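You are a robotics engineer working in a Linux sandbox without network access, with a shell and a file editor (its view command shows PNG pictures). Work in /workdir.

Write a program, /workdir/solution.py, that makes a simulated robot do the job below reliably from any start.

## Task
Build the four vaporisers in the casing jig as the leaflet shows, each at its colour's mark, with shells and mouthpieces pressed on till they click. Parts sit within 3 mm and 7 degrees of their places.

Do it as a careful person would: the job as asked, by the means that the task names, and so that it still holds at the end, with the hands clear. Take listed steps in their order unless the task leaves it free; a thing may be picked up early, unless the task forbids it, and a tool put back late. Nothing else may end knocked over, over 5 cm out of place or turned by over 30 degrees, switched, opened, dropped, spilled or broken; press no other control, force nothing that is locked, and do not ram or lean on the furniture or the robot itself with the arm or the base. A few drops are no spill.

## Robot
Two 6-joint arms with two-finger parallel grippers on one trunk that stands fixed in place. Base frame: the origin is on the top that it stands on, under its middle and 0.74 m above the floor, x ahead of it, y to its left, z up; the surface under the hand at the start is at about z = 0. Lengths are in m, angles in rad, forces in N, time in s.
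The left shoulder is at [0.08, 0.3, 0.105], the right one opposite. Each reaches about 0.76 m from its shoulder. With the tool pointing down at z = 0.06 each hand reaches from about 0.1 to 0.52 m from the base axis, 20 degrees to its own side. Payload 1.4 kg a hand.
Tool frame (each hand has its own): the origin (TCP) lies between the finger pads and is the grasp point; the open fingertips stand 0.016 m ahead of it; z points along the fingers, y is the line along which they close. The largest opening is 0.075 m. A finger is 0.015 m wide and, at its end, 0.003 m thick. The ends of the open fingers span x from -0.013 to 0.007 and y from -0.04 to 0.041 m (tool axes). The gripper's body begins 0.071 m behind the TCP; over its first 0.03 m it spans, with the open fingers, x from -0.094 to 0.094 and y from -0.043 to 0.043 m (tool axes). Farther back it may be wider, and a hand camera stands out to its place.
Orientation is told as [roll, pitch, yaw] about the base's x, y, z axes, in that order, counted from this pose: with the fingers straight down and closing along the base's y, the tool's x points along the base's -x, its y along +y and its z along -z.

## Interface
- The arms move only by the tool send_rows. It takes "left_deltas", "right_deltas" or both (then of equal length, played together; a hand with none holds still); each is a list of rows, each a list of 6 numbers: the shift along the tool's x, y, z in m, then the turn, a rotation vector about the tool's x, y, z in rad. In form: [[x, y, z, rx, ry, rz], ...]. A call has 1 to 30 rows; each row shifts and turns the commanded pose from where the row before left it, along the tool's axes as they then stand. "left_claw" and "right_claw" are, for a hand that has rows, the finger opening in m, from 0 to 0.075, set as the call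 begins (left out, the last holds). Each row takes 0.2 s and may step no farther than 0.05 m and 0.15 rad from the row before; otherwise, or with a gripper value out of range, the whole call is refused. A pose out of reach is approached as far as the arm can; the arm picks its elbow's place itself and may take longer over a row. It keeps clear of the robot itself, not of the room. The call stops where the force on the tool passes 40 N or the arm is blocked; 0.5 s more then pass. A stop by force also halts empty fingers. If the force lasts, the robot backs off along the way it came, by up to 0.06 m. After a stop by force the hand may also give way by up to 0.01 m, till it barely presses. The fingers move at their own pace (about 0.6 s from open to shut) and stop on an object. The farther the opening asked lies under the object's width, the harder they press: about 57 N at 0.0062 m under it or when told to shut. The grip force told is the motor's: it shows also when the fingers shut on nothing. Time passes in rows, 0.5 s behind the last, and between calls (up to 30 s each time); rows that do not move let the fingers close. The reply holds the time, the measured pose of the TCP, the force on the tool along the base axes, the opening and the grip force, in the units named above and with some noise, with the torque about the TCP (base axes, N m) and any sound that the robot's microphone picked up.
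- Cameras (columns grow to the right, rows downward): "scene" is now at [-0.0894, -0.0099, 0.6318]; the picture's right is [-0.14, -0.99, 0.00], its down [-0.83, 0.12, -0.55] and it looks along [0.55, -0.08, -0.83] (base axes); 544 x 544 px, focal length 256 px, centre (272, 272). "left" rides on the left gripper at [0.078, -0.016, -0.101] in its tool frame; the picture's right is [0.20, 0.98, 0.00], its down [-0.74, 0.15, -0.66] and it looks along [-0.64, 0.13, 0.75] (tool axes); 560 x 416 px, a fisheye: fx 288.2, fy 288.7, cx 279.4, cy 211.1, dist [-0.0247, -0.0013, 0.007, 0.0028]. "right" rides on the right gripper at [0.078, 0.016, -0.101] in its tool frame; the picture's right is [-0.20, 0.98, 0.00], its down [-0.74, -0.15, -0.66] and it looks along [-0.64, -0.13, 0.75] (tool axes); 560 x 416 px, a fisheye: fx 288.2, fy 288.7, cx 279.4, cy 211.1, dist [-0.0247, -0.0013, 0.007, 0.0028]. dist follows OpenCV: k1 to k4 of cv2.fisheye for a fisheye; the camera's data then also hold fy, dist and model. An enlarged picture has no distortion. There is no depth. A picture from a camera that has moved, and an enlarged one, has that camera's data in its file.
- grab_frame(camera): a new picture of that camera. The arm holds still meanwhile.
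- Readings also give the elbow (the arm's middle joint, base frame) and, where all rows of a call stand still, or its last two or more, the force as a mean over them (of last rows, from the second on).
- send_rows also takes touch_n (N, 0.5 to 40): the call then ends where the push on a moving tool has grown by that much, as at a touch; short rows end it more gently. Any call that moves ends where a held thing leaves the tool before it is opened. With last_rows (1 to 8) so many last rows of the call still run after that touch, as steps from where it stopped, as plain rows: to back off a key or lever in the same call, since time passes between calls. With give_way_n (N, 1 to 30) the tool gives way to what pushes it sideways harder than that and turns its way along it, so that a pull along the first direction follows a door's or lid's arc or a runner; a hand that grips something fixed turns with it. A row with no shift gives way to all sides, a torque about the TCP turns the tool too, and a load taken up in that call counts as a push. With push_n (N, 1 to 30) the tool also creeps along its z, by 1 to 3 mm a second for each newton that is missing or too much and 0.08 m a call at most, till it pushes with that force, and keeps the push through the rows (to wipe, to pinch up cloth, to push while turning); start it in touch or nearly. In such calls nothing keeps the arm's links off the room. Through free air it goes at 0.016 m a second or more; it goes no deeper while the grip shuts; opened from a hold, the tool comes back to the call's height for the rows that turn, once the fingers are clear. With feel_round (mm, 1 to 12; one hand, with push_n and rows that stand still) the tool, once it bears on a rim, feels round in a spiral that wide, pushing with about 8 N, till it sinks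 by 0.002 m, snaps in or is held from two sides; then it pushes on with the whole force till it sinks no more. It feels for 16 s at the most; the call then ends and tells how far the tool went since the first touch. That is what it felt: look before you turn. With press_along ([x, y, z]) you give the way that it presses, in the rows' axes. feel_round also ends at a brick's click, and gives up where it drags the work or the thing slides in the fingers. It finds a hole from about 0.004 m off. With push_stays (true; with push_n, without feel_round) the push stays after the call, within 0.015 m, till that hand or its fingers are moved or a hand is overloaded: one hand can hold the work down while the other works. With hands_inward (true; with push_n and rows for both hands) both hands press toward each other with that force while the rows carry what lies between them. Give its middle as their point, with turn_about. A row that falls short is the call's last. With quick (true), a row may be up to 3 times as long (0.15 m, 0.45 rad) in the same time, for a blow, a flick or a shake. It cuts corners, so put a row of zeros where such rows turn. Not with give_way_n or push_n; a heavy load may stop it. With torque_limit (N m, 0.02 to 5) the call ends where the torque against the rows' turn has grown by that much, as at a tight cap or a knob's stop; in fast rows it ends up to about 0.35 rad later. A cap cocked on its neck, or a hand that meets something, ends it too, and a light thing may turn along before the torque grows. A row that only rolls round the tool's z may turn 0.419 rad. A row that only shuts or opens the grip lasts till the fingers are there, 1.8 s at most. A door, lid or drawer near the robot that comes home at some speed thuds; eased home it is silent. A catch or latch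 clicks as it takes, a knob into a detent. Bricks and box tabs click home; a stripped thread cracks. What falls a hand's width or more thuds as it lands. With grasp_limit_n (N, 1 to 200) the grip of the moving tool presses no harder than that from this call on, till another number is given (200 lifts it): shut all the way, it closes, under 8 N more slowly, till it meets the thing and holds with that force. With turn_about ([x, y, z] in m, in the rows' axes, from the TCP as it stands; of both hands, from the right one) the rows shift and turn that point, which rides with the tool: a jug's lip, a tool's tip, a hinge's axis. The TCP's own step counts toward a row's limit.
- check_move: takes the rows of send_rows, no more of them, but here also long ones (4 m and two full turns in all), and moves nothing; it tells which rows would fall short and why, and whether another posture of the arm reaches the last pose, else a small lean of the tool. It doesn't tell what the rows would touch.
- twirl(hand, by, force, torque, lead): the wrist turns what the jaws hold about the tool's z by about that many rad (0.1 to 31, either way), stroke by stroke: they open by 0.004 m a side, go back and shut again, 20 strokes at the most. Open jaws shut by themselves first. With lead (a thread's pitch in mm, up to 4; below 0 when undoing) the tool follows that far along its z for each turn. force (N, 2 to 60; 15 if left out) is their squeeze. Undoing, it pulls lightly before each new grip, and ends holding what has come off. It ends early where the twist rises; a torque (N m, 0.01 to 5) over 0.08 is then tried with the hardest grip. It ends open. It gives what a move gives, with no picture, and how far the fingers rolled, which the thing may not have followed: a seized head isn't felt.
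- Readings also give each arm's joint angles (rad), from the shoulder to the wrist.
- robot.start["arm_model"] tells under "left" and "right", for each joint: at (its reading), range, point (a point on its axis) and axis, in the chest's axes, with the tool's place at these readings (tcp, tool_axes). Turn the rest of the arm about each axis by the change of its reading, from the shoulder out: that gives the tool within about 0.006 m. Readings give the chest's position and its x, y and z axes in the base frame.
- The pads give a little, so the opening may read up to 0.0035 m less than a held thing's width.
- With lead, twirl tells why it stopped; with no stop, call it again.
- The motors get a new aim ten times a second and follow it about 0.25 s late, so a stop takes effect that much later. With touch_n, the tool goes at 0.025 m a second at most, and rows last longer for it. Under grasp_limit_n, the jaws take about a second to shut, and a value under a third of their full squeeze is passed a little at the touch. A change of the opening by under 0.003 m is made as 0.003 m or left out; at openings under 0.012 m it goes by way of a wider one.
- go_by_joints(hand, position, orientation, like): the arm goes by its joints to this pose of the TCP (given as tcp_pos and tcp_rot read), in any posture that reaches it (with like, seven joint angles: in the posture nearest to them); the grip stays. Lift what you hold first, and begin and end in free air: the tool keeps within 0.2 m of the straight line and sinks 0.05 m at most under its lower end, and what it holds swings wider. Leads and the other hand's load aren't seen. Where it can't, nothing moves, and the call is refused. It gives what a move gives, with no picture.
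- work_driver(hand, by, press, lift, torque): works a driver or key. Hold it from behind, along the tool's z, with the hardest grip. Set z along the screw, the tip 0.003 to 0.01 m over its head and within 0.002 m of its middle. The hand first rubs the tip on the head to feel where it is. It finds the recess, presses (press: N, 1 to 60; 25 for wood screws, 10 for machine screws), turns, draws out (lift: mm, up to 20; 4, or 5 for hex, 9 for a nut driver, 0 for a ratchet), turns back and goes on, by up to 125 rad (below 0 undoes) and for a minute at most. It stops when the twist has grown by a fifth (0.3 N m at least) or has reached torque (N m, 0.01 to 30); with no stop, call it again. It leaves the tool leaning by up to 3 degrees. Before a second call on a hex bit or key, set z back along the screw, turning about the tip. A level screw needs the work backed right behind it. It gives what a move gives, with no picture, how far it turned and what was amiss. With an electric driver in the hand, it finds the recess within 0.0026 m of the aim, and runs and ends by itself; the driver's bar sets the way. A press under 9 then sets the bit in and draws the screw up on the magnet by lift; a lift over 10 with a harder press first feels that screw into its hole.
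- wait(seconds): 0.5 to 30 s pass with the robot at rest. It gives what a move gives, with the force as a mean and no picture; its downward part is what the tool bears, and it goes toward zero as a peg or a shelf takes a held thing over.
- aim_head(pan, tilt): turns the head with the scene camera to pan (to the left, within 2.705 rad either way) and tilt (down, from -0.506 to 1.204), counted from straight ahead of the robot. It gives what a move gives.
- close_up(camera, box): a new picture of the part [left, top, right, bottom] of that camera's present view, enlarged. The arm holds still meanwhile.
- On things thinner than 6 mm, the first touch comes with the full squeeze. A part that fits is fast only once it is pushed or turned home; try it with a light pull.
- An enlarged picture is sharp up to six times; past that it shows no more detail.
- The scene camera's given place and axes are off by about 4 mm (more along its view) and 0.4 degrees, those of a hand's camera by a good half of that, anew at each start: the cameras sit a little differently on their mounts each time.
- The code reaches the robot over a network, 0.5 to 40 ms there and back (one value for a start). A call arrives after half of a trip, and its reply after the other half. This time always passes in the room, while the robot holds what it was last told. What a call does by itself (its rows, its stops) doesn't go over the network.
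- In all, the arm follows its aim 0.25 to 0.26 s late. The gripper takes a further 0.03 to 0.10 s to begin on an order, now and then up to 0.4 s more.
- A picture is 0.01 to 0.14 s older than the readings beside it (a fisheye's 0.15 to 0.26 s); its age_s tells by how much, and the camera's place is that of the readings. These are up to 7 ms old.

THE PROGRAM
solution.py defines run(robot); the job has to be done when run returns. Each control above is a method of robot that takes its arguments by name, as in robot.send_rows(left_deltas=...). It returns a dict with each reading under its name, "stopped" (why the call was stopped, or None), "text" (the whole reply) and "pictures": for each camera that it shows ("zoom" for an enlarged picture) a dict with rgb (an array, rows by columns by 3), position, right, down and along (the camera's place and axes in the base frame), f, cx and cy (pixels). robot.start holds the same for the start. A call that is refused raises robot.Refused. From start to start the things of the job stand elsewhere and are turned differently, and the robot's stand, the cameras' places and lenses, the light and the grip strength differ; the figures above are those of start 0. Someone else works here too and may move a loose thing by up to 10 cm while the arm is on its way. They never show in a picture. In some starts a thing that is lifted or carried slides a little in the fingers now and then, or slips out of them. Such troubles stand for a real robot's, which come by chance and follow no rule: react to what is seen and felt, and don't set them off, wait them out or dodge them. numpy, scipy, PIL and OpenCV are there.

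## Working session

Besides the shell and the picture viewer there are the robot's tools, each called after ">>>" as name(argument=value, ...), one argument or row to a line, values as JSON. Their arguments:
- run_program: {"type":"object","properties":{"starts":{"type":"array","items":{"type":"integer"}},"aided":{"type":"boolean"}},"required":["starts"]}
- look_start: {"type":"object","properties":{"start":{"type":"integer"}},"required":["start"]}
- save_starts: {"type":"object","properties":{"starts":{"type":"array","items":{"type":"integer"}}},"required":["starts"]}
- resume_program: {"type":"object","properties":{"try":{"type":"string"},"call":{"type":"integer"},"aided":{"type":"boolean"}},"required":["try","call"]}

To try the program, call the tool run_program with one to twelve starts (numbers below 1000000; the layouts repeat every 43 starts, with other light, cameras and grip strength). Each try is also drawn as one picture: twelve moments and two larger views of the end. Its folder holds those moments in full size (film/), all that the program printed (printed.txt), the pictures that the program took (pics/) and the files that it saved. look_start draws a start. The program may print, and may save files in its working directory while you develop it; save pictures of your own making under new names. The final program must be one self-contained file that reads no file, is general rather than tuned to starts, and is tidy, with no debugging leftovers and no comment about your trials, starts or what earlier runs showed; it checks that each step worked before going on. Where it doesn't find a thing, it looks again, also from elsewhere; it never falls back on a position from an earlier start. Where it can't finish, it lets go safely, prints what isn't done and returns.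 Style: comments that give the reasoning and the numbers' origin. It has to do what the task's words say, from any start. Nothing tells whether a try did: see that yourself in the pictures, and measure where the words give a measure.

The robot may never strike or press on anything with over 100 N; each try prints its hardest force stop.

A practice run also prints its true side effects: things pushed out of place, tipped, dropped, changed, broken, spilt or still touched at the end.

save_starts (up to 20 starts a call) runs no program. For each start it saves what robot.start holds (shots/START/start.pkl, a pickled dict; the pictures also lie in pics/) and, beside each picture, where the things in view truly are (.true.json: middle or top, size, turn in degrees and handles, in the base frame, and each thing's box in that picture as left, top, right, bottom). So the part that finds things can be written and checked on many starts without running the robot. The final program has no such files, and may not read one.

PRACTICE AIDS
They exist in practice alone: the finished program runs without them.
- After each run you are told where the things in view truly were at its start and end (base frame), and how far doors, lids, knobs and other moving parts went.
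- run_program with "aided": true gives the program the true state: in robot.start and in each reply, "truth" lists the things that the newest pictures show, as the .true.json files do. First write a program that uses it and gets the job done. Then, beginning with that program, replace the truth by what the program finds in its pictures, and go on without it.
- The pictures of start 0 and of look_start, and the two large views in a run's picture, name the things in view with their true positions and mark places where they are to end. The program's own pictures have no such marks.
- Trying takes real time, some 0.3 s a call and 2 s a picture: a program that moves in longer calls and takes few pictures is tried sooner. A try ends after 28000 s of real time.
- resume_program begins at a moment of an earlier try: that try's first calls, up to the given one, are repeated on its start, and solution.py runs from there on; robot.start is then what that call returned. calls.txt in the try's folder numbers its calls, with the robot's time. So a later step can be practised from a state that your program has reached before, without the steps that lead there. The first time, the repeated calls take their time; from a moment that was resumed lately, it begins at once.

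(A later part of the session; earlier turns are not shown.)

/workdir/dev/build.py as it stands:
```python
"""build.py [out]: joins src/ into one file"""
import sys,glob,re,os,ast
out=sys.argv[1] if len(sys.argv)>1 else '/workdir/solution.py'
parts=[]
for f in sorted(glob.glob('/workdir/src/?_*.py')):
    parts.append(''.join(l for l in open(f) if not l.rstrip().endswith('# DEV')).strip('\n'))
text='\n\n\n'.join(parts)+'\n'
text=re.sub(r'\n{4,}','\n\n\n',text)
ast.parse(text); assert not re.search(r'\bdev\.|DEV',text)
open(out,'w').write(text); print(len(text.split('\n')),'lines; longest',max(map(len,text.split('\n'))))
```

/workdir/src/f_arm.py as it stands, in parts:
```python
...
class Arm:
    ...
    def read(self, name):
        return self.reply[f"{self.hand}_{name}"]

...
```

```bash
cd /workdir && python3 - <<'E'
s=open('src/a_geom.py').read()
doc='''"""Builds the four vaporisers in the casing jig, in the leaflet's order: end caps, cores, shells, top seals
and mouthpieces, each step in all four nests before the next.

The parts fit to about 1 mm, while the arms' readings are several mm and degrees off. So every thing has a
3-D model that is fitted to the edges in the pictures: the scene camera tells what lies where, and a hand's
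camera sees the held part and what it goes onto in one picture, so that the arm's errors drop out. Each
grip and each built part is checked; after any trouble the program takes stock anew and plans from there.
"""
'''
open('src/a_geom.py','w').write(doc+s)
E
python3 dev/build.py hist/solution_2345.py; cp -r src hist/src_2345; cat dev/cfg.py; cmp dev/stub.py solution.py
```

```text
2718 lines; longest 136
LIMIT=9000
DROPS={}
```

>>> run_program(
  starts=[20,21,22,23,24,25,26,27],
)

```text
start 20: the program ran to its end; ended at 1402 s after 978 calls; force stops 0; side effects: none; picture: runs/030_start20/film.png
truly, at the start (base frame, m): red end cap middle [0.13, 0.108, 0.009], turned 69.0 degrees; padded core middle [0.37, -0.135, 0.04], turned -94.0 degrees; top seal middle [0.438, -0.224, 0.007], turned -3.0 degrees; yellow end cap middle [0.422, 0.258, 0.009], turned -86.0 degrees; padded core middle [0.358, -0.205, 0.04], turned 132.0 degrees; top seal middle [0.221, 0.047, 0.007], turned 153.0 degrees; blue end cap middle [0.136, 0.233, 0.009], turned -164.0 degrees; padded core middle [0.137, -0.139, 0.04], turned 114.0 degrees; top seal middle [0.242, -0.121, 0.007], turned -107.0 degrees; purple end cap middle [0.324, 0.238, 0.009], turned -53.0 degrees; padded core middle [0.207, -0.082, 0.009], turned -88.0 degrees; top seal middle [0.17, -0.201, 0.007], turned 72.0 degrees; red shell middle [0.431, 0.118, 0.012], turned -5.0 degrees; red mouthpiece middle [0.317, -0.294, 0.01], turned -137.0 degrees; yellow shell middle [0.265, 0.138, 0.037], turned -119.0 degrees; yellow mouthpiece middle [0.54, -0.38, 0.01], turned -109.0 degrees
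truly, at the end (base frame, m): red end cap middle [0.303, 0.033, 0.015], turned 90.0 degrees; padded core middle [0.303, -0.03, 0.049], turned -90.0 degrees; top seal middle [0.303, 0.033, 0.087], turned 90.0 degrees; padded core middle [0.303, 0.033, 0.049], turned -90.0 degrees; top seal middle [0.303, -0.03, 0.087], turned 90.0 degrees; blue end cap middle [0.303, -0.091, 0.015], turned -90.0 degrees; padded core middle [0.303, -0.091, 0.049], turned -90.0 degrees; top seal middle [0.303, -0.154, 0.087], turned 88.0 degrees; purple end cap middle [0.303, -0.153, 0.015], turned -91.0 degrees; padded core middle [0.303, -0.154, 0.049], turned -91.0 degrees; top seal middle [0.303, -0.09, 0.087], turned 90.0 degrees; red shell middle [0.303, 0.033, 0.053], turned 90.0 degrees; red mouthpiece middle [0.303, 0.033, 0.1], turned -91.0 degrees; yellow shell middle [0.303, -0.029, 0.053], turned -90.0 degrees; yellow mouthpiece middle [0.303, -0.029, 0.1], turned 89.0 degrees; blue shell middle [0.303, -0.091, 0.053], turned -90.0 degrees
Looking again: the yellow end cap is not where it was seen.
All four vaporisers are built.

start 21: the program ran to its end; ended at 1689 s after 1114 calls; force stops 0; side effects: none; picture: runs/030_start21/film.png
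truly, at the start (base frame, m): red end cap middle [0.129, 0.089, 0.009], turned -101.0 degrees; padded core middle [0.154, 0.008, 0.04], turned 63.0 degrees; top seal middle [0.156, -0.115, 0.007], turned -47.0 degrees; yellow end cap middle [0.189, 0.138, 0.009], turned -54.0 degrees; padded core middle [0.524, 0.193, 0.04], turned 5.0 degrees; top seal middle [0.241, -0.323, 0.007], turned -131.0 degrees; blue end cap middle [0.247, 0.311, 0.009], turned 69.0 degrees; padded core middle [0.359, 0.049, 0.04], turned 7.0 degrees; top seal middle [0.479, 0.006, 0.007], turned -129.0 degrees; purple end cap middle [0.22, -0.084, 0.009], turned -90.0 degrees; padded core middle [0.118, -0.2, 0.04], turned 29.0 degrees; top seal middle [0.436, -0.292, 0.007], turned -123.0 degrees; red shell middle [0.451, 0.16, 0.012], turned 92.0 degrees; red mouthpiece middle [0.385, -0.178, 0.01], turned -7.0 degrees; yellow shell middle [0.357, 0.259, 0.012], turned 177.0 degrees; yellow mouthpiece middle [0.396, -0.24, 0.01], turned -26.0 degrees
truly, at the end (base frame, m): red end cap middle [0.303, 0.083, 0.015], turned -90.0 degrees; padded core middle [0.303, -0.104, 0.049], turned -90.0 degrees; top seal middle [0.303, 0.084, 0.087], turned -91.0 degrees; yellow end cap middle [0.303, 0.021, 0.015], turned -90.0 degrees; padded core middle [0.302, 0.021, 0.049], turned -90.0 degrees; blue end cap middle [0.303, -0.041, 0.015], turned 90.0 degrees; padded core middle [0.303, 0.083, 0.049], turned -90.0 degrees; top seal middle [0.303, -0.104, 0.087], turned -91.0 degrees; purple end cap middle [0.303, -0.103, 0.015], turned -90.0 degrees; top seal middle [0.302, 0.021, 0.087], turned -90.0 degrees; red shell middle [0.303, 0.083, 0.053], turned 89.0 degrees; red mouthpiece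 middle [0.303, 0.083, 0.1], turned -91.0 degrees; yellow shell middle [0.303, 0.021, 0.053], turned -90.0 degrees; yellow mouthpiece middle [0.302, 0.021, 0.1], turned -89.0 degrees; blue shell middle [0.303, -0.041, 0.053], turned -90.0 degrees; blue mouthpiece middle [0.303, -0.041, 0.1], turned 89.0 degrees
Looking again: the fingers missed the core.
Looking again: the purple shell does not sit in the fingers as it should.
Looking again: the blue mouthpiece slipped out of the right hand.
All four vaporisers are built.

start 22: the program ran to its end; ended at 1415 s after 1006 calls; force stops 0; side effects: none; picture: runs/030_start22/film.png
truly, at the start (base frame, m): red end cap middle [0.141, 0.086, 0.009], turned -50.0 degrees; padded core middle [0.29, -0.101, 0.04], turned 7.0 degrees; top seal middle [0.436, -0.138, 0.007], turned 114.0 degrees; yellow end cap middle [0.25, 0.237, 0.009], turned -71.0 degrees; padded core middle [0.038, -0.153, 0.04], turned -114.0 degrees; top seal middle [0.426, -0.086, 0.007], turned -73.0 degrees; blue end cap middle [0.062, 0.126, 0.009], turned 114.0 degrees; padded core middle [0.369, -0.126, 0.04], turned -86.0 degrees; top seal middle [0.192, -0.15, 0.007], turned 165.0 degrees; purple end cap middle [0.454, 0.305, 0.009], turned 11.0 degrees; padded core middle [0.325, 0.076, 0.04], turned 38.0 degrees; top seal middle [0.127, -0.198, 0.007], turned 22.0 degrees; red shell middle [0.392, 0.188, 0.012], turned -92.0 degrees; red mouthpiece middle [0.448, -0.216, 0.01], turned 92.0 degrees; yellow shell middle [0.31, 0.323, 0.037], turned -91.0 degrees; yellow mouthpiece middle [0.376, -0.196, 0.01], turned 78.0 degrees
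truly, at the end (base frame, m): red end cap middle [0.253, 0.133, 0.015], turned -90.0 degrees; padded core middle [0.253, 0.072, 0.049], turned -90.0 degrees; top seal middle [0.253, 0.008, 0.087], turned -90.0 degrees; yellow end cap middle [0.253, 0.071, 0.015], turned 90.0 degrees; top seal middle [0.253, 0.072, 0.087], turned -90.0 degrees; blue end cap middle [0.253, 0.009, 0.015], turned 90.0 degrees; padded core middle [0.253, 0.008, 0.049], turned -90.0 degrees; top seal middle [0.253, 0.133, 0.087], turned 90.0 degrees; padded core middle [0.253, 0.133, 0.049], turned -90.0 degrees; red shell middle [0.253, 0.133, 0.053], turned 90.0 degrees; red mouthpiece middle [0.253, 0.133, 0.1], turned 91.0 degrees; yellow shell middle [0.253, 0.071, 0.053], turned 90.0 degrees; yellow mouthpiece middle [0.253, 0.071, 0.1], turned 90.0 degrees; blue shell middle [0.253, 0.009, 0.053], turned -90.0 degrees; blue mouthpiece middle [0.253, 0.009, 0.1], turned -90.0 degrees; purple shell middle [0.253, -0.053, 0.053], turned 91.0 degrees
Looking again: the purple end cap slipped out of the left hand.
Looking again: the blue end cap slipped out of the left hand.
Looking again: the fingers missed the core.
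Looking again: the red mouthpiece slipped out of the left hand.
All four vaporisers are built.

start 23: the program did not end by itself; ended at 904 s after 575 calls; force stops 0; side effects: none; picture: runs/030_start23/film.png
truly, at the start (base frame, m): red end cap middle [0.226, 0.164, 0.009], turned 52.0 degrees; padded core middle [0.434, 0.17, 0.04], turned -180.0 degrees; yellow end cap middle [0.198, 0.226, 0.009], turned 147.0 degrees; padded core middle [0.3, -0.255, 0.04], turned 77.0 degrees; top seal middle [0.183, -0.195, 0.007], turned -87.0 degrees; blue end cap middle [0.33, 0.213, 0.009], turned -2.0 degrees; padded core middle [0.441, -0.048, 0.04], turned 100.0 degrees; top seal middle [0.118, 0.006, 0.007], turned 160.0 degrees; purple end cap middle [0.305, -0.064, 0.009], turned -62.0 degrees; padded core middle [0.213, -0.421, 0.04], turned -148.0 degrees; top seal middle [0.433, -0.23, 0.007], turned 9.0 degrees; red shell middle [0.425, 0.096, 0.012], turned 58.0 degrees; red mouthpiece middle [0.361, -0.246, 0.01], turned -147.0 degrees; yellow shell middle [0.388, 0.223, 0.037], turned -68.0 degrees; yellow mouthpiece middle [0.475, -0.311, 0.01], turned -118.0 degrees; blue shell middle [0.305, 0.009, 0.012], turned -172.0 degrees
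truly, at the end (base frame, m): red end cap middle [0.253, 0.033, 0.015], turned 90.0 degrees; padded core middle [0.253, -0.092, 0.049], turned -91.0 degrees; yellow end cap middle [0.253, -0.029, 0.015], turned 90.0 degrees; padded core middle [0.253, -0.028, 0.049], turned -90.0 degrees; top seal middle [0.183, -0.195, 0.007], turned -87.0 degrees; blue end cap middle [0.253, -0.091, 0.015], turned -91.0 degrees; padded core middle [0.252, -0.153, 0.049], turned -90.0 degrees; top seal middle [0.118, 0.006, 0.007], turned 160.0 degrees; purple end cap middle [0.253, -0.153, 0.015], turned -90.0 degrees; padded core middle [0.253, 0.033, 0.049], turned -90.0 degrees; top seal middle [0.433, -0.23, 0.007], turned 9.0 degrees; red shell middle [0.253, 0.033, 0.053], turned 90.0 degrees; red mouthpiece middle [0.361, -0.246, 0.01], turned -147.0 degrees; yellow shell middle [0.253, -0.029, 0.053], turned -90.0 degrees; yellow mouthpiece middle [0.475, -0.311, 0.01], turned -118.0 degrees; blue shell middle [0.294, -0.011, 0.015], turned -1.0 degrees
Looking again: the red end cap slipped out of the left hand.
Looking again: the purple shell slipped out of the left hand.
Looking again: the blue shell slipped out of the left hand.

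start 24: the program ran to its end; ended at 1377 s after 940 calls; force stops 0; side effects: none; picture: runs/030_start24/film.png
truly, at the start (base frame, m): red end cap middle [0.162, -0.112, 0.009], turned 158.0 degrees; padded core middle [0.204, -0.32, 0.04], turned -133.0 degrees; top seal middle [0.024, -0.649, 0.007], turned -102.0 degrees; yellow end cap middle [0.165, -0.46, 0.009], turned 129.0 degrees; padded core middle [0.195, -0.625, 0.04], turned 117.0 degrees; top seal middle [0.088, -0.44, 0.007], turned 75.0 degrees; blue end cap middle [0.34, -0.2, 0.009], turned 110.0 degrees; padded core middle [0.484, -0.544, 0.04], turned 22.0 degrees; top seal middle [0.185, -0.377, 0.007], turned 168.0 degrees; purple end cap middle [0.193, -0.173, 0.009], turned -105.0 degrees; padded core middle [0.298, -0.692, 0.04], turned -137.0 degrees; top seal middle [0.305, -0.611, 0.007], turned -80.0 degrees; red shell middle [0.468, -0.212, 0.012], turned -67.0 degrees; red mouthpiece middle [0.472, -0.64, 0.01], turned -161.0 degrees; yellow shell middle [0.289, -0.234, 0.037], turned -84.0 degrees; yellow mouthpiece middle [0.466, -0.755, 0.01], turned 129.0 degrees
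truly, at the end (base frame, m): padded core middle [0.304, -0.502, 0.049], turned -90.0 degrees; top seal middle [0.303, -0.316, 0.087], turned -90.0 degrees; yellow end cap middle [0.303, -0.379, 0.015], turned 89.0 degrees; padded core middle [0.303, -0.317, 0.049], turned -90.0 degrees; blue end cap middle [0.303, -0.441, 0.015], turned -90.0 degrees; padded core middle [0.303, -0.379, 0.049], turned -92.0 degrees; top seal middle [0.304, -0.502, 0.087], turned -90.0 degrees; purple end cap middle [0.303, -0.503, 0.015], turned 90.0 degrees; padded core middle [0.303, -0.441, 0.049], turned -91.0 degrees; top seal middle [0.303, -0.379, 0.087], turned -92.0 degrees; red shell middle [0.303, -0.317, 0.053], turned 90.0 degrees; red mouthpiece middle [0.303, -0.317, 0.1], turned 89.0 degrees; yellow shell middle [0.303, -0.379, 0.053], turned -92.0 degrees; yellow mouthpiece middle [0.303, -0.379, 0.1], turned 87.0 degrees; blue shell middle [0.303, -0.441, 0.053], turned -91.0 degrees; blue mouthpiece middle [0.303, -0.441, 0.1], turned 88.0 degrees
Looking again: the core slipped out of the right hand.
All four vaporisers are built.

start 25: the program ran to its end; ended at 1937 s after 1279 calls; force stops 0; side effects: none; picture: runs/030_start25/film.png
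truly, at the start (base frame, m): red end cap middle [0.185, -0.001, 0.009], turned 178.0 degrees; padded core middle [0.368, -0.179, 0.04], turned -179.0 degrees; top seal middle [0.289, -0.434, 0.007], turned 169.0 degrees; yellow end cap middle [0.245, -0.025, 0.009], turned 111.0 degrees; padded core middle [0.47, -0.177, 0.04], turned 136.0 degrees; top seal middle [0.239, -0.366, 0.007], turned -1.0 degrees; blue end cap middle [0.168, 0.088, 0.009], turned -22.0 degrees; padded core middle [0.474, -0.25, 0.04], turned -68.0 degrees; top seal middle [0.142, -0.507, 0.007], turned 141.0 degrees; purple end cap middle [0.186, -0.229, 0.009], turned 168.0 degrees; padded core middle [0.199, -0.447, 0.04], turned 75.0 degrees; red shell middle [0.451, 0.022, 0.012], turned -114.0 degrees; red mouthpiece middle [0.468, -0.375, 0.01], turned 3.0 degrees; yellow shell middle [0.348, 0.076, 0.012], turned -43.0 degrees; yellow mouthpiece middle [0.456, -0.442, 0.01], turned 84.0 degrees; blue shell middle [0.332, -0.016, 0.012], turned -9.0 degrees
truly, at the end (base frame, m): red end cap middle [0.303, -0.117, 0.015], turned -91.0 degrees; padded core middle [0.303, -0.118, 0.049], turned -90.0 degrees; top seal middle [0.303, -0.179, 0.087], turned -92.0 degrees; yellow end cap middle [0.303, -0.179, 0.015], turned 89.0 degrees; padded core middle [0.303, -0.242, 0.049], turned -91.0 degrees; top seal middle [0.303, -0.241, 0.087], turned 90.0 degrees; blue end cap middle [0.303, -0.241, 0.015], turned 90.0 degrees; padded core middle [0.303, -0.303, 0.049], turned -89.0 degrees; purple end cap middle [0.303, -0.303, 0.015], turned -89.0 degrees; padded core middle [0.303, -0.179, 0.049], turned -90.0 degrees; top seal middle [0.303, -0.303, 0.087], turned 90.0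 degrees; red shell middle [0.303, -0.117, 0.053], turned -90.0 degrees; red mouthpiece middle [0.303, -0.117, 0.1], turned -91.0 degrees; yellow shell middle [0.303, -0.179, 0.053], turned -91.0 degrees; yellow mouthpiece middle [0.303, -0.179, 0.1], turned -92.0 degrees; blue shell middle [0.303, -0.241, 0.053], turned 89.0 degrees
Looking again: the purple shell does not go home.
Looking again: the core does not sit in the fingers as it should.
Looking again: the core is not where it was seen.
Looking again: the blue mouthpiece is not where it was seen.
All four vaporisers are built.

start 26: the program ran to its end; ended at 1542 s after 999 calls; force stops 0; side effects: none; picture: runs/030_start26/film.png
truly, at the start (base frame, m): red end cap middle [0.127, 0.171, 0.009], turned 85.0 degrees; padded core middle [0.289, 0.268, 0.04], turned 107.0 degrees; top seal middle [0.351, -0.322, 0.007], turned 76.0 degrees; yellow end cap middle [0.159, 0.051, 0.009], turned 29.0 degrees; padded core middle [0.059, -0.091, 0.04], turned 56.0 degrees; top seal middle [0.27, -0.436, 0.007], turned -109.0 degrees; blue end cap middle [0.507, 0.225, 0.009], turned 176.0 degrees; padded core middle [0.323, -0.079, 0.04], turned 116.0 degrees; top seal middle [0.233, -0.285, 0.007], turned 5.0 degrees; purple end cap middle [0.008, 0.19, 0.009], turned -143.0 degrees; padded core middle [0.282, 0.114, 0.04], turned 138.0 degrees; top seal middle [0.187, -0.411, 0.007], turned -134.0 degrees; red shell middle [0.437, 0.154, 0.012], turned 133.0 degrees; red mouthpiece middle [0.42, -0.223, 0.01], turned 174.0 degrees; yellow shell middle [0.23, 0.214, 0.012], turned 19.0 degrees; yellow mouthpiece middle [0.418, -0.401, 0.01], turned -43.0 degrees
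truly, at the end (base frame, m): red end cap middle [0.253, 0.033, 0.015], turned 90.0 degrees; padded core middle [0.253, -0.154, 0.049], turned -90.0 degrees; top seal middle [0.253, 0.034, 0.087], turned -91.0 degrees; yellow end cap middle [0.253, -0.029, 0.015], turned 90.0 degrees; padded core middle [0.254, -0.091, 0.049], turned -90.0 degrees; top seal middle [0.253, -0.029, 0.087], turned 89.0 degrees; padded core middle [0.253, 0.034, 0.049], turned -91.0 degrees; top seal middle [0.253, -0.154, 0.087], turned 89.0 degrees; purple end cap middle [0.253, -0.153, 0.015], turned 90.0 degrees; padded core middle [0.253, -0.03, 0.049], turned -91.0 degrees; top seal middle [0.254, -0.091, 0.087], turned 90.0 degrees; red shell middle [0.253, 0.033, 0.053], turned 89.0 degrees; red mouthpiece middle [0.253, 0.033, 0.1], turned 88.0 degrees; yellow shell middle [0.253, -0.029, 0.053], turned 89.0 degrees; yellow mouthpiece middle [0.253, -0.029, 0.1], turned 89.0 degrees; blue shell middle [0.253, -0.091, 0.053], turned -90.0 degrees
Looking again: no free way for the left arm.
All four vaporisers are built.

start 27: the program ran to its end; ended at 1621 s after 1009 calls; force stops 0; side effects: none; picture: runs/030_start27/film.png
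truly, at the start (base frame, m): red end cap middle [0.292, -0.036, 0.009], turned 123.0 degrees; padded core middle [0.475, -0.325, 0.04], turned 4.0 degrees; top seal middle [0.151, -0.179, 0.007], turned -172.0 degrees; yellow end cap middle [0.417, 0.029, 0.009], turned 13.0 degrees; padded core middle [0.373, -0.382, 0.04], turned 105.0 degrees; top seal middle [0.153, -0.45, 0.007], turned 141.0 degrees; blue end cap middle [0.202, -0.055, 0.009], turned 147.0 degrees; padded core middle [0.229, -0.246, 0.04], turned 108.0 degrees; top seal middle [0.359, -0.195, 0.007], turned 4.0 degrees; purple end cap middle [0.098, -0.017, 0.009], turned -73.0 degrees; padded core middle [0.359, -0.444, 0.04], turned -170.0 degrees; top seal middle [0.152, -0.291, 0.007], turned -15.0 degrees; red shell middle [0.494, 0.044, 0.012], turned 148.0 degrees; red mouthpiece middle [0.453, -0.409, 0.015], turned -89.0 degrees; yellow shell middle [0.283, 0.055, 0.012], turned 147.0 degrees; yellow mouthpiece middle [0.421, -0.582, 0.01], turned -69.0 degrees
truly, at the end (base frame, m): red end cap middle [0.303, -0.117, 0.015], turned -91.0 degrees; padded core middle [0.303, -0.242, 0.049], turned -90.0 degrees; top seal middle [0.304, -0.179, 0.087], turned -93.0 degrees; yellow end cap middle [0.303, -0.179, 0.015], turned 89.0 degrees; padded core middle [0.303, -0.118, 0.049], turned -91.0 degrees; top seal middle [0.303, -0.117, 0.087], turned -92.0 degrees; blue end cap middle [0.303, -0.241, 0.015], turned -89.0 degrees; padded core middle [0.303, -0.303, 0.049], turned -91.0 degrees; top seal middle [0.303, -0.242, 0.087], turned 89.0 degrees; padded core middle [0.304, -0.18, 0.049], turned -92.0 degrees; top seal middle [0.303, -0.304, 0.087], turned 88.0 degrees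; red shell middle [0.303, -0.117, 0.053], turned -91.0 degrees; red mouthpiece middle [0.303, -0.117, 0.1], turned 89.0 degrees; yellow shell middle [0.303, -0.179, 0.053], turned -92.0 degrees; yellow mouthpiece middle [0.303, -0.179, 0.1], turned 88.0 degrees; blue shell middle [0.303, -0.241, 0.053], turned -90.0 degrees
Looking again: the top seal is not where it was seen.
All four vaporisers are built.
```

```bash
cd /workdir; tail -30 runs/030_start23/dev.txt | cut -c1-220; echo; tail -5 runs/030_start23/printed.txt; tail -3 runs/030_start23/calls.txt | cut -c1-200; ls runs/030_start23; df -h /workdir | tail -1; free -m
```

```text
 853 1518       sink 8.0 (-0.1 0.8 -8.5)mm (-0.4 0.1 0.3)deg [ 0.7 -1.1  0.1]
 854 1520       sink 10.0 (-0.1 1.2 -9.9)mm (-0.4 0.1 0.3)deg [ 0.8 -0.7  3.3]
 855 1521       sink 12.0 (-0.6 1.0 -10.3)mm (-0.5 0.0 0.3)deg [-0.8 -0.2  5. ]
 855 1521    lowered True lip 7.4 (0.4 0.6 -0.9)mm (0.0 0.5 0.3)deg [-0.8 -0.2  5. ]
 856 1523       press (-1.3 0.3 -1.4)mm (0.0 0.0 0.0)deg [-0.2 -0.8  9.8] []
 857 1524    ! heard: snap
 857 1524       press (-1.3 0.6 -2.8)mm (0.0 0.0 0.0)deg [ 0.1 -0.9 14.6] ['snap']
 861 1531    jig (0.6 0.4 0.3)mm (-0.0 0.1 0.1)deg sd (0.1 0.3 0.4)mm (0.2 0.2 0.0)deg
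 861 1532    #99 built sup 0.95 n 292 sup 0.90 n 298
 861 1532    built (-0.5 0.1 -1.0)mm (-0.1 0.8 0.7)deg mark 0.00 []
 861 1532    CK 549 built red shell
 861 1555 MOVE blue shell left cost 8.8 width 39 height 60 lean 90 via tilt 90 at [357. 148.]
 885 1575    band 0.00 0.77
 885 1575    #100 blue shell sup 0.92 n 296
 885 1575    sharp 0.75 surprise 1.5 (-1.8 -1.8 -2.1)mm (-0.3 -0.6 -0.2)deg
 888 1578    closing (1.8 -1.2 2.6)mm (0.5 0.7 -0.2)deg [ 3.1 -3.2  8.1]
 889 1580    width 36.6 of 38.9 49.6 [0.37 0.01 2.8 ]
 891 1584    in hand (-0.7 -0.5 -1.7)mm (0.2 -0.2 0.7)deg step (-0.7 -0.5 -1.7)mm (0.2 -0.2 0.7)deg sharp 0.86
 891 1584    #101 held sup 0.98 n 251
 891 1586    carry 16 rows, top 148
 893 1587    ! stopped in row 6 (left hand): the held thing left the tool; the commanded pose is now the measured one
 893 1587 TROUBLE the blue shell slipped out of the left hand
 897 1599 jig support 0.9697778891494211
 897 1600 rack 0.9460995893014728 (0.6 -0.2 -0.1)mm (-0.0 -0.0 0.0)deg
 897 1600 leaflet 1.0 (-1.1 -1.0 -0.2)mm (-0.0 0.0 -0.0)deg
 897 1601 lid 1.0 (-0.1 0.1 0.0)mm (0.0 -0.0 -0.2)deg
 897 1604    #102 scene; missing ['blue shell']
 904 1613 found blue shell [297. -13.  12.] tilt 90 
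 904 1613    #103 scene; missing []
 904 1613    CK 575 stock

Looking again: the red end cap slipped out of the left hand.
Looking again: the purple shell slipped out of the left hand.
Looking again: the blue shell slipped out of the left hand.
573 899.0 s check_move
574 903.9 s send_rows
575 904.0 s close_up
calls.txt
ck0054.pkl
ck0078.pkl
ck0090.pkl
ck0106.pkl
ck0119.pkl
ck0132.pkl
ck0143.pkl
ck0155.pkl
ck0168.pkl
ck0182.pkl
ck0194.pkl
ck0204.pkl
ck0224.pkl
ck0234.pkl
ck0255.pkl
ck0269.pkl
ck0298.pkl
ck0314.pkl
ck0332.pkl
ck0344.pkl
ck0354.pkl
ck0382.pkl
ck0404.pkl
ck0418.pkl
ck0442.pkl
ck0467.pkl
ck0481.pkl
ck0501.pkl
ck0522.pkl
ck0549.pkl
ck0575.pkl
dev.txt
film
film.png
fits
pics
printed.txt
replies.pkl
solution.py
/dev/vda        252G   20G   62G  24% /
               total        used        free      shared  buff/cache   available
Mem:            3984         354        3651          13         204        3629
Swap:              0           0           0
```

```bash
cd /workdir && ls src dev hist && wc -l src/*.py && tail -n 12 runs/030_start23/dev.txt | cut -c1-220 && ls runs/030_start23 | tail -n 20 && free -m
```

```text
dev:
__pycache__
body.py
build.py
builtcore.py
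calfit.py
cfg.py
detfeat.py
dettest.py
ed.py
errfit.py
exp.py
exp_body.py
exp_fresh.py
exp_go.py
exp_lean.py
exp_mouth.py
exp_oracle.py
exp_servo.py
exp_stiff.py
exp_stock.py
exp_tow.py
fits.py
guard.py
guardfit.py
guardfit2.py
guardtest.py
handsearch.py
heldset.py
heldtest.py
hyst.py
jigfit.py
jigobs.pkl
kin.py
lashfit.py
lashfit2.py
mkjig.py
mkobs.py
models.py
mos.py
obs.py
oracle.py
painttest.py
partfit.py
plantest.py
reachmap.py
refit.py
rep.py
resttest.py
scenetest.py
scn.py
servo.py
shapefit.py
stats.py
stub.py
viz.py
why.py
why2.py
whynot.py

hist:
solution_2110.py
solution_2345.py
src_1240
src_1400
src_1445
src_1530
src_1620
src_1645
src_1758
src_1945
src_2110
src_2240
src_2345
src_tow

src:
__pycache__
a_geom.py
b_shape.py
c_parts.py
d_view.py
devlog.py
e_find.py
f_arm.py
g_plan.py
h_bench.py
i_hands.py
j_job.py
   121 src/a_geom.py
   103 src/b_shape.py
   189 src/c_parts.py
   292 src/d_view.py
   109 src/devlog.py
   306 src/e_find.py
   391 src/f_arm.py
   471 src/g_plan.py
   335 src/h_bench.py
   403 src/i_hands.py
   171 src/j_job.py
  2891 total
 891 1584    #101 held sup 0.98 n 251
 891 1586    carry 16 rows, top 148
 893 1587    ! stopped in row 6 (left hand): the held thing left the tool; the commanded pose is now the measured one
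 893 1587 TROUBLE the blue shell slipped out of the left hand
 897 1599 jig support 0.9697778891494211
 897 1600 rack 0.9460995893014728 (0.6 -0.2 -0.1)mm (-0.0 -0.0 0.0)deg
 897 1600 leaflet 1.0 (-1.1 -1.0 -0.2)mm (-0.0 0.0 -0.0)deg
 897 1601 lid 1.0 (-0.1 0.1 0.0)mm (0.0 -0.0 -0.2)deg
 897 1604    #102 scene; missing ['blue shell']
 904 1613 found blue shell [297. -13.  12.] tilt 90 
 904 1613    #103 scene; missing []
 904 1613    CK 575 stock
ck0344.pkl
ck0354.pkl
ck0382.pkl
ck0404.pkl
ck0418.pkl
ck0442.pkl
ck0467.pkl
ck0481.pkl
ck0501.pkl
ck0522.pkl
ck0549.pkl
ck0575.pkl
dev.txt
film
film.png
fits
pics
printed.txt
replies.pkl
solution.py
               total        used        free      shared  buff/cache   available
Mem:            3984         355        3650          13         204        3629
Swap:              0           0           0
```

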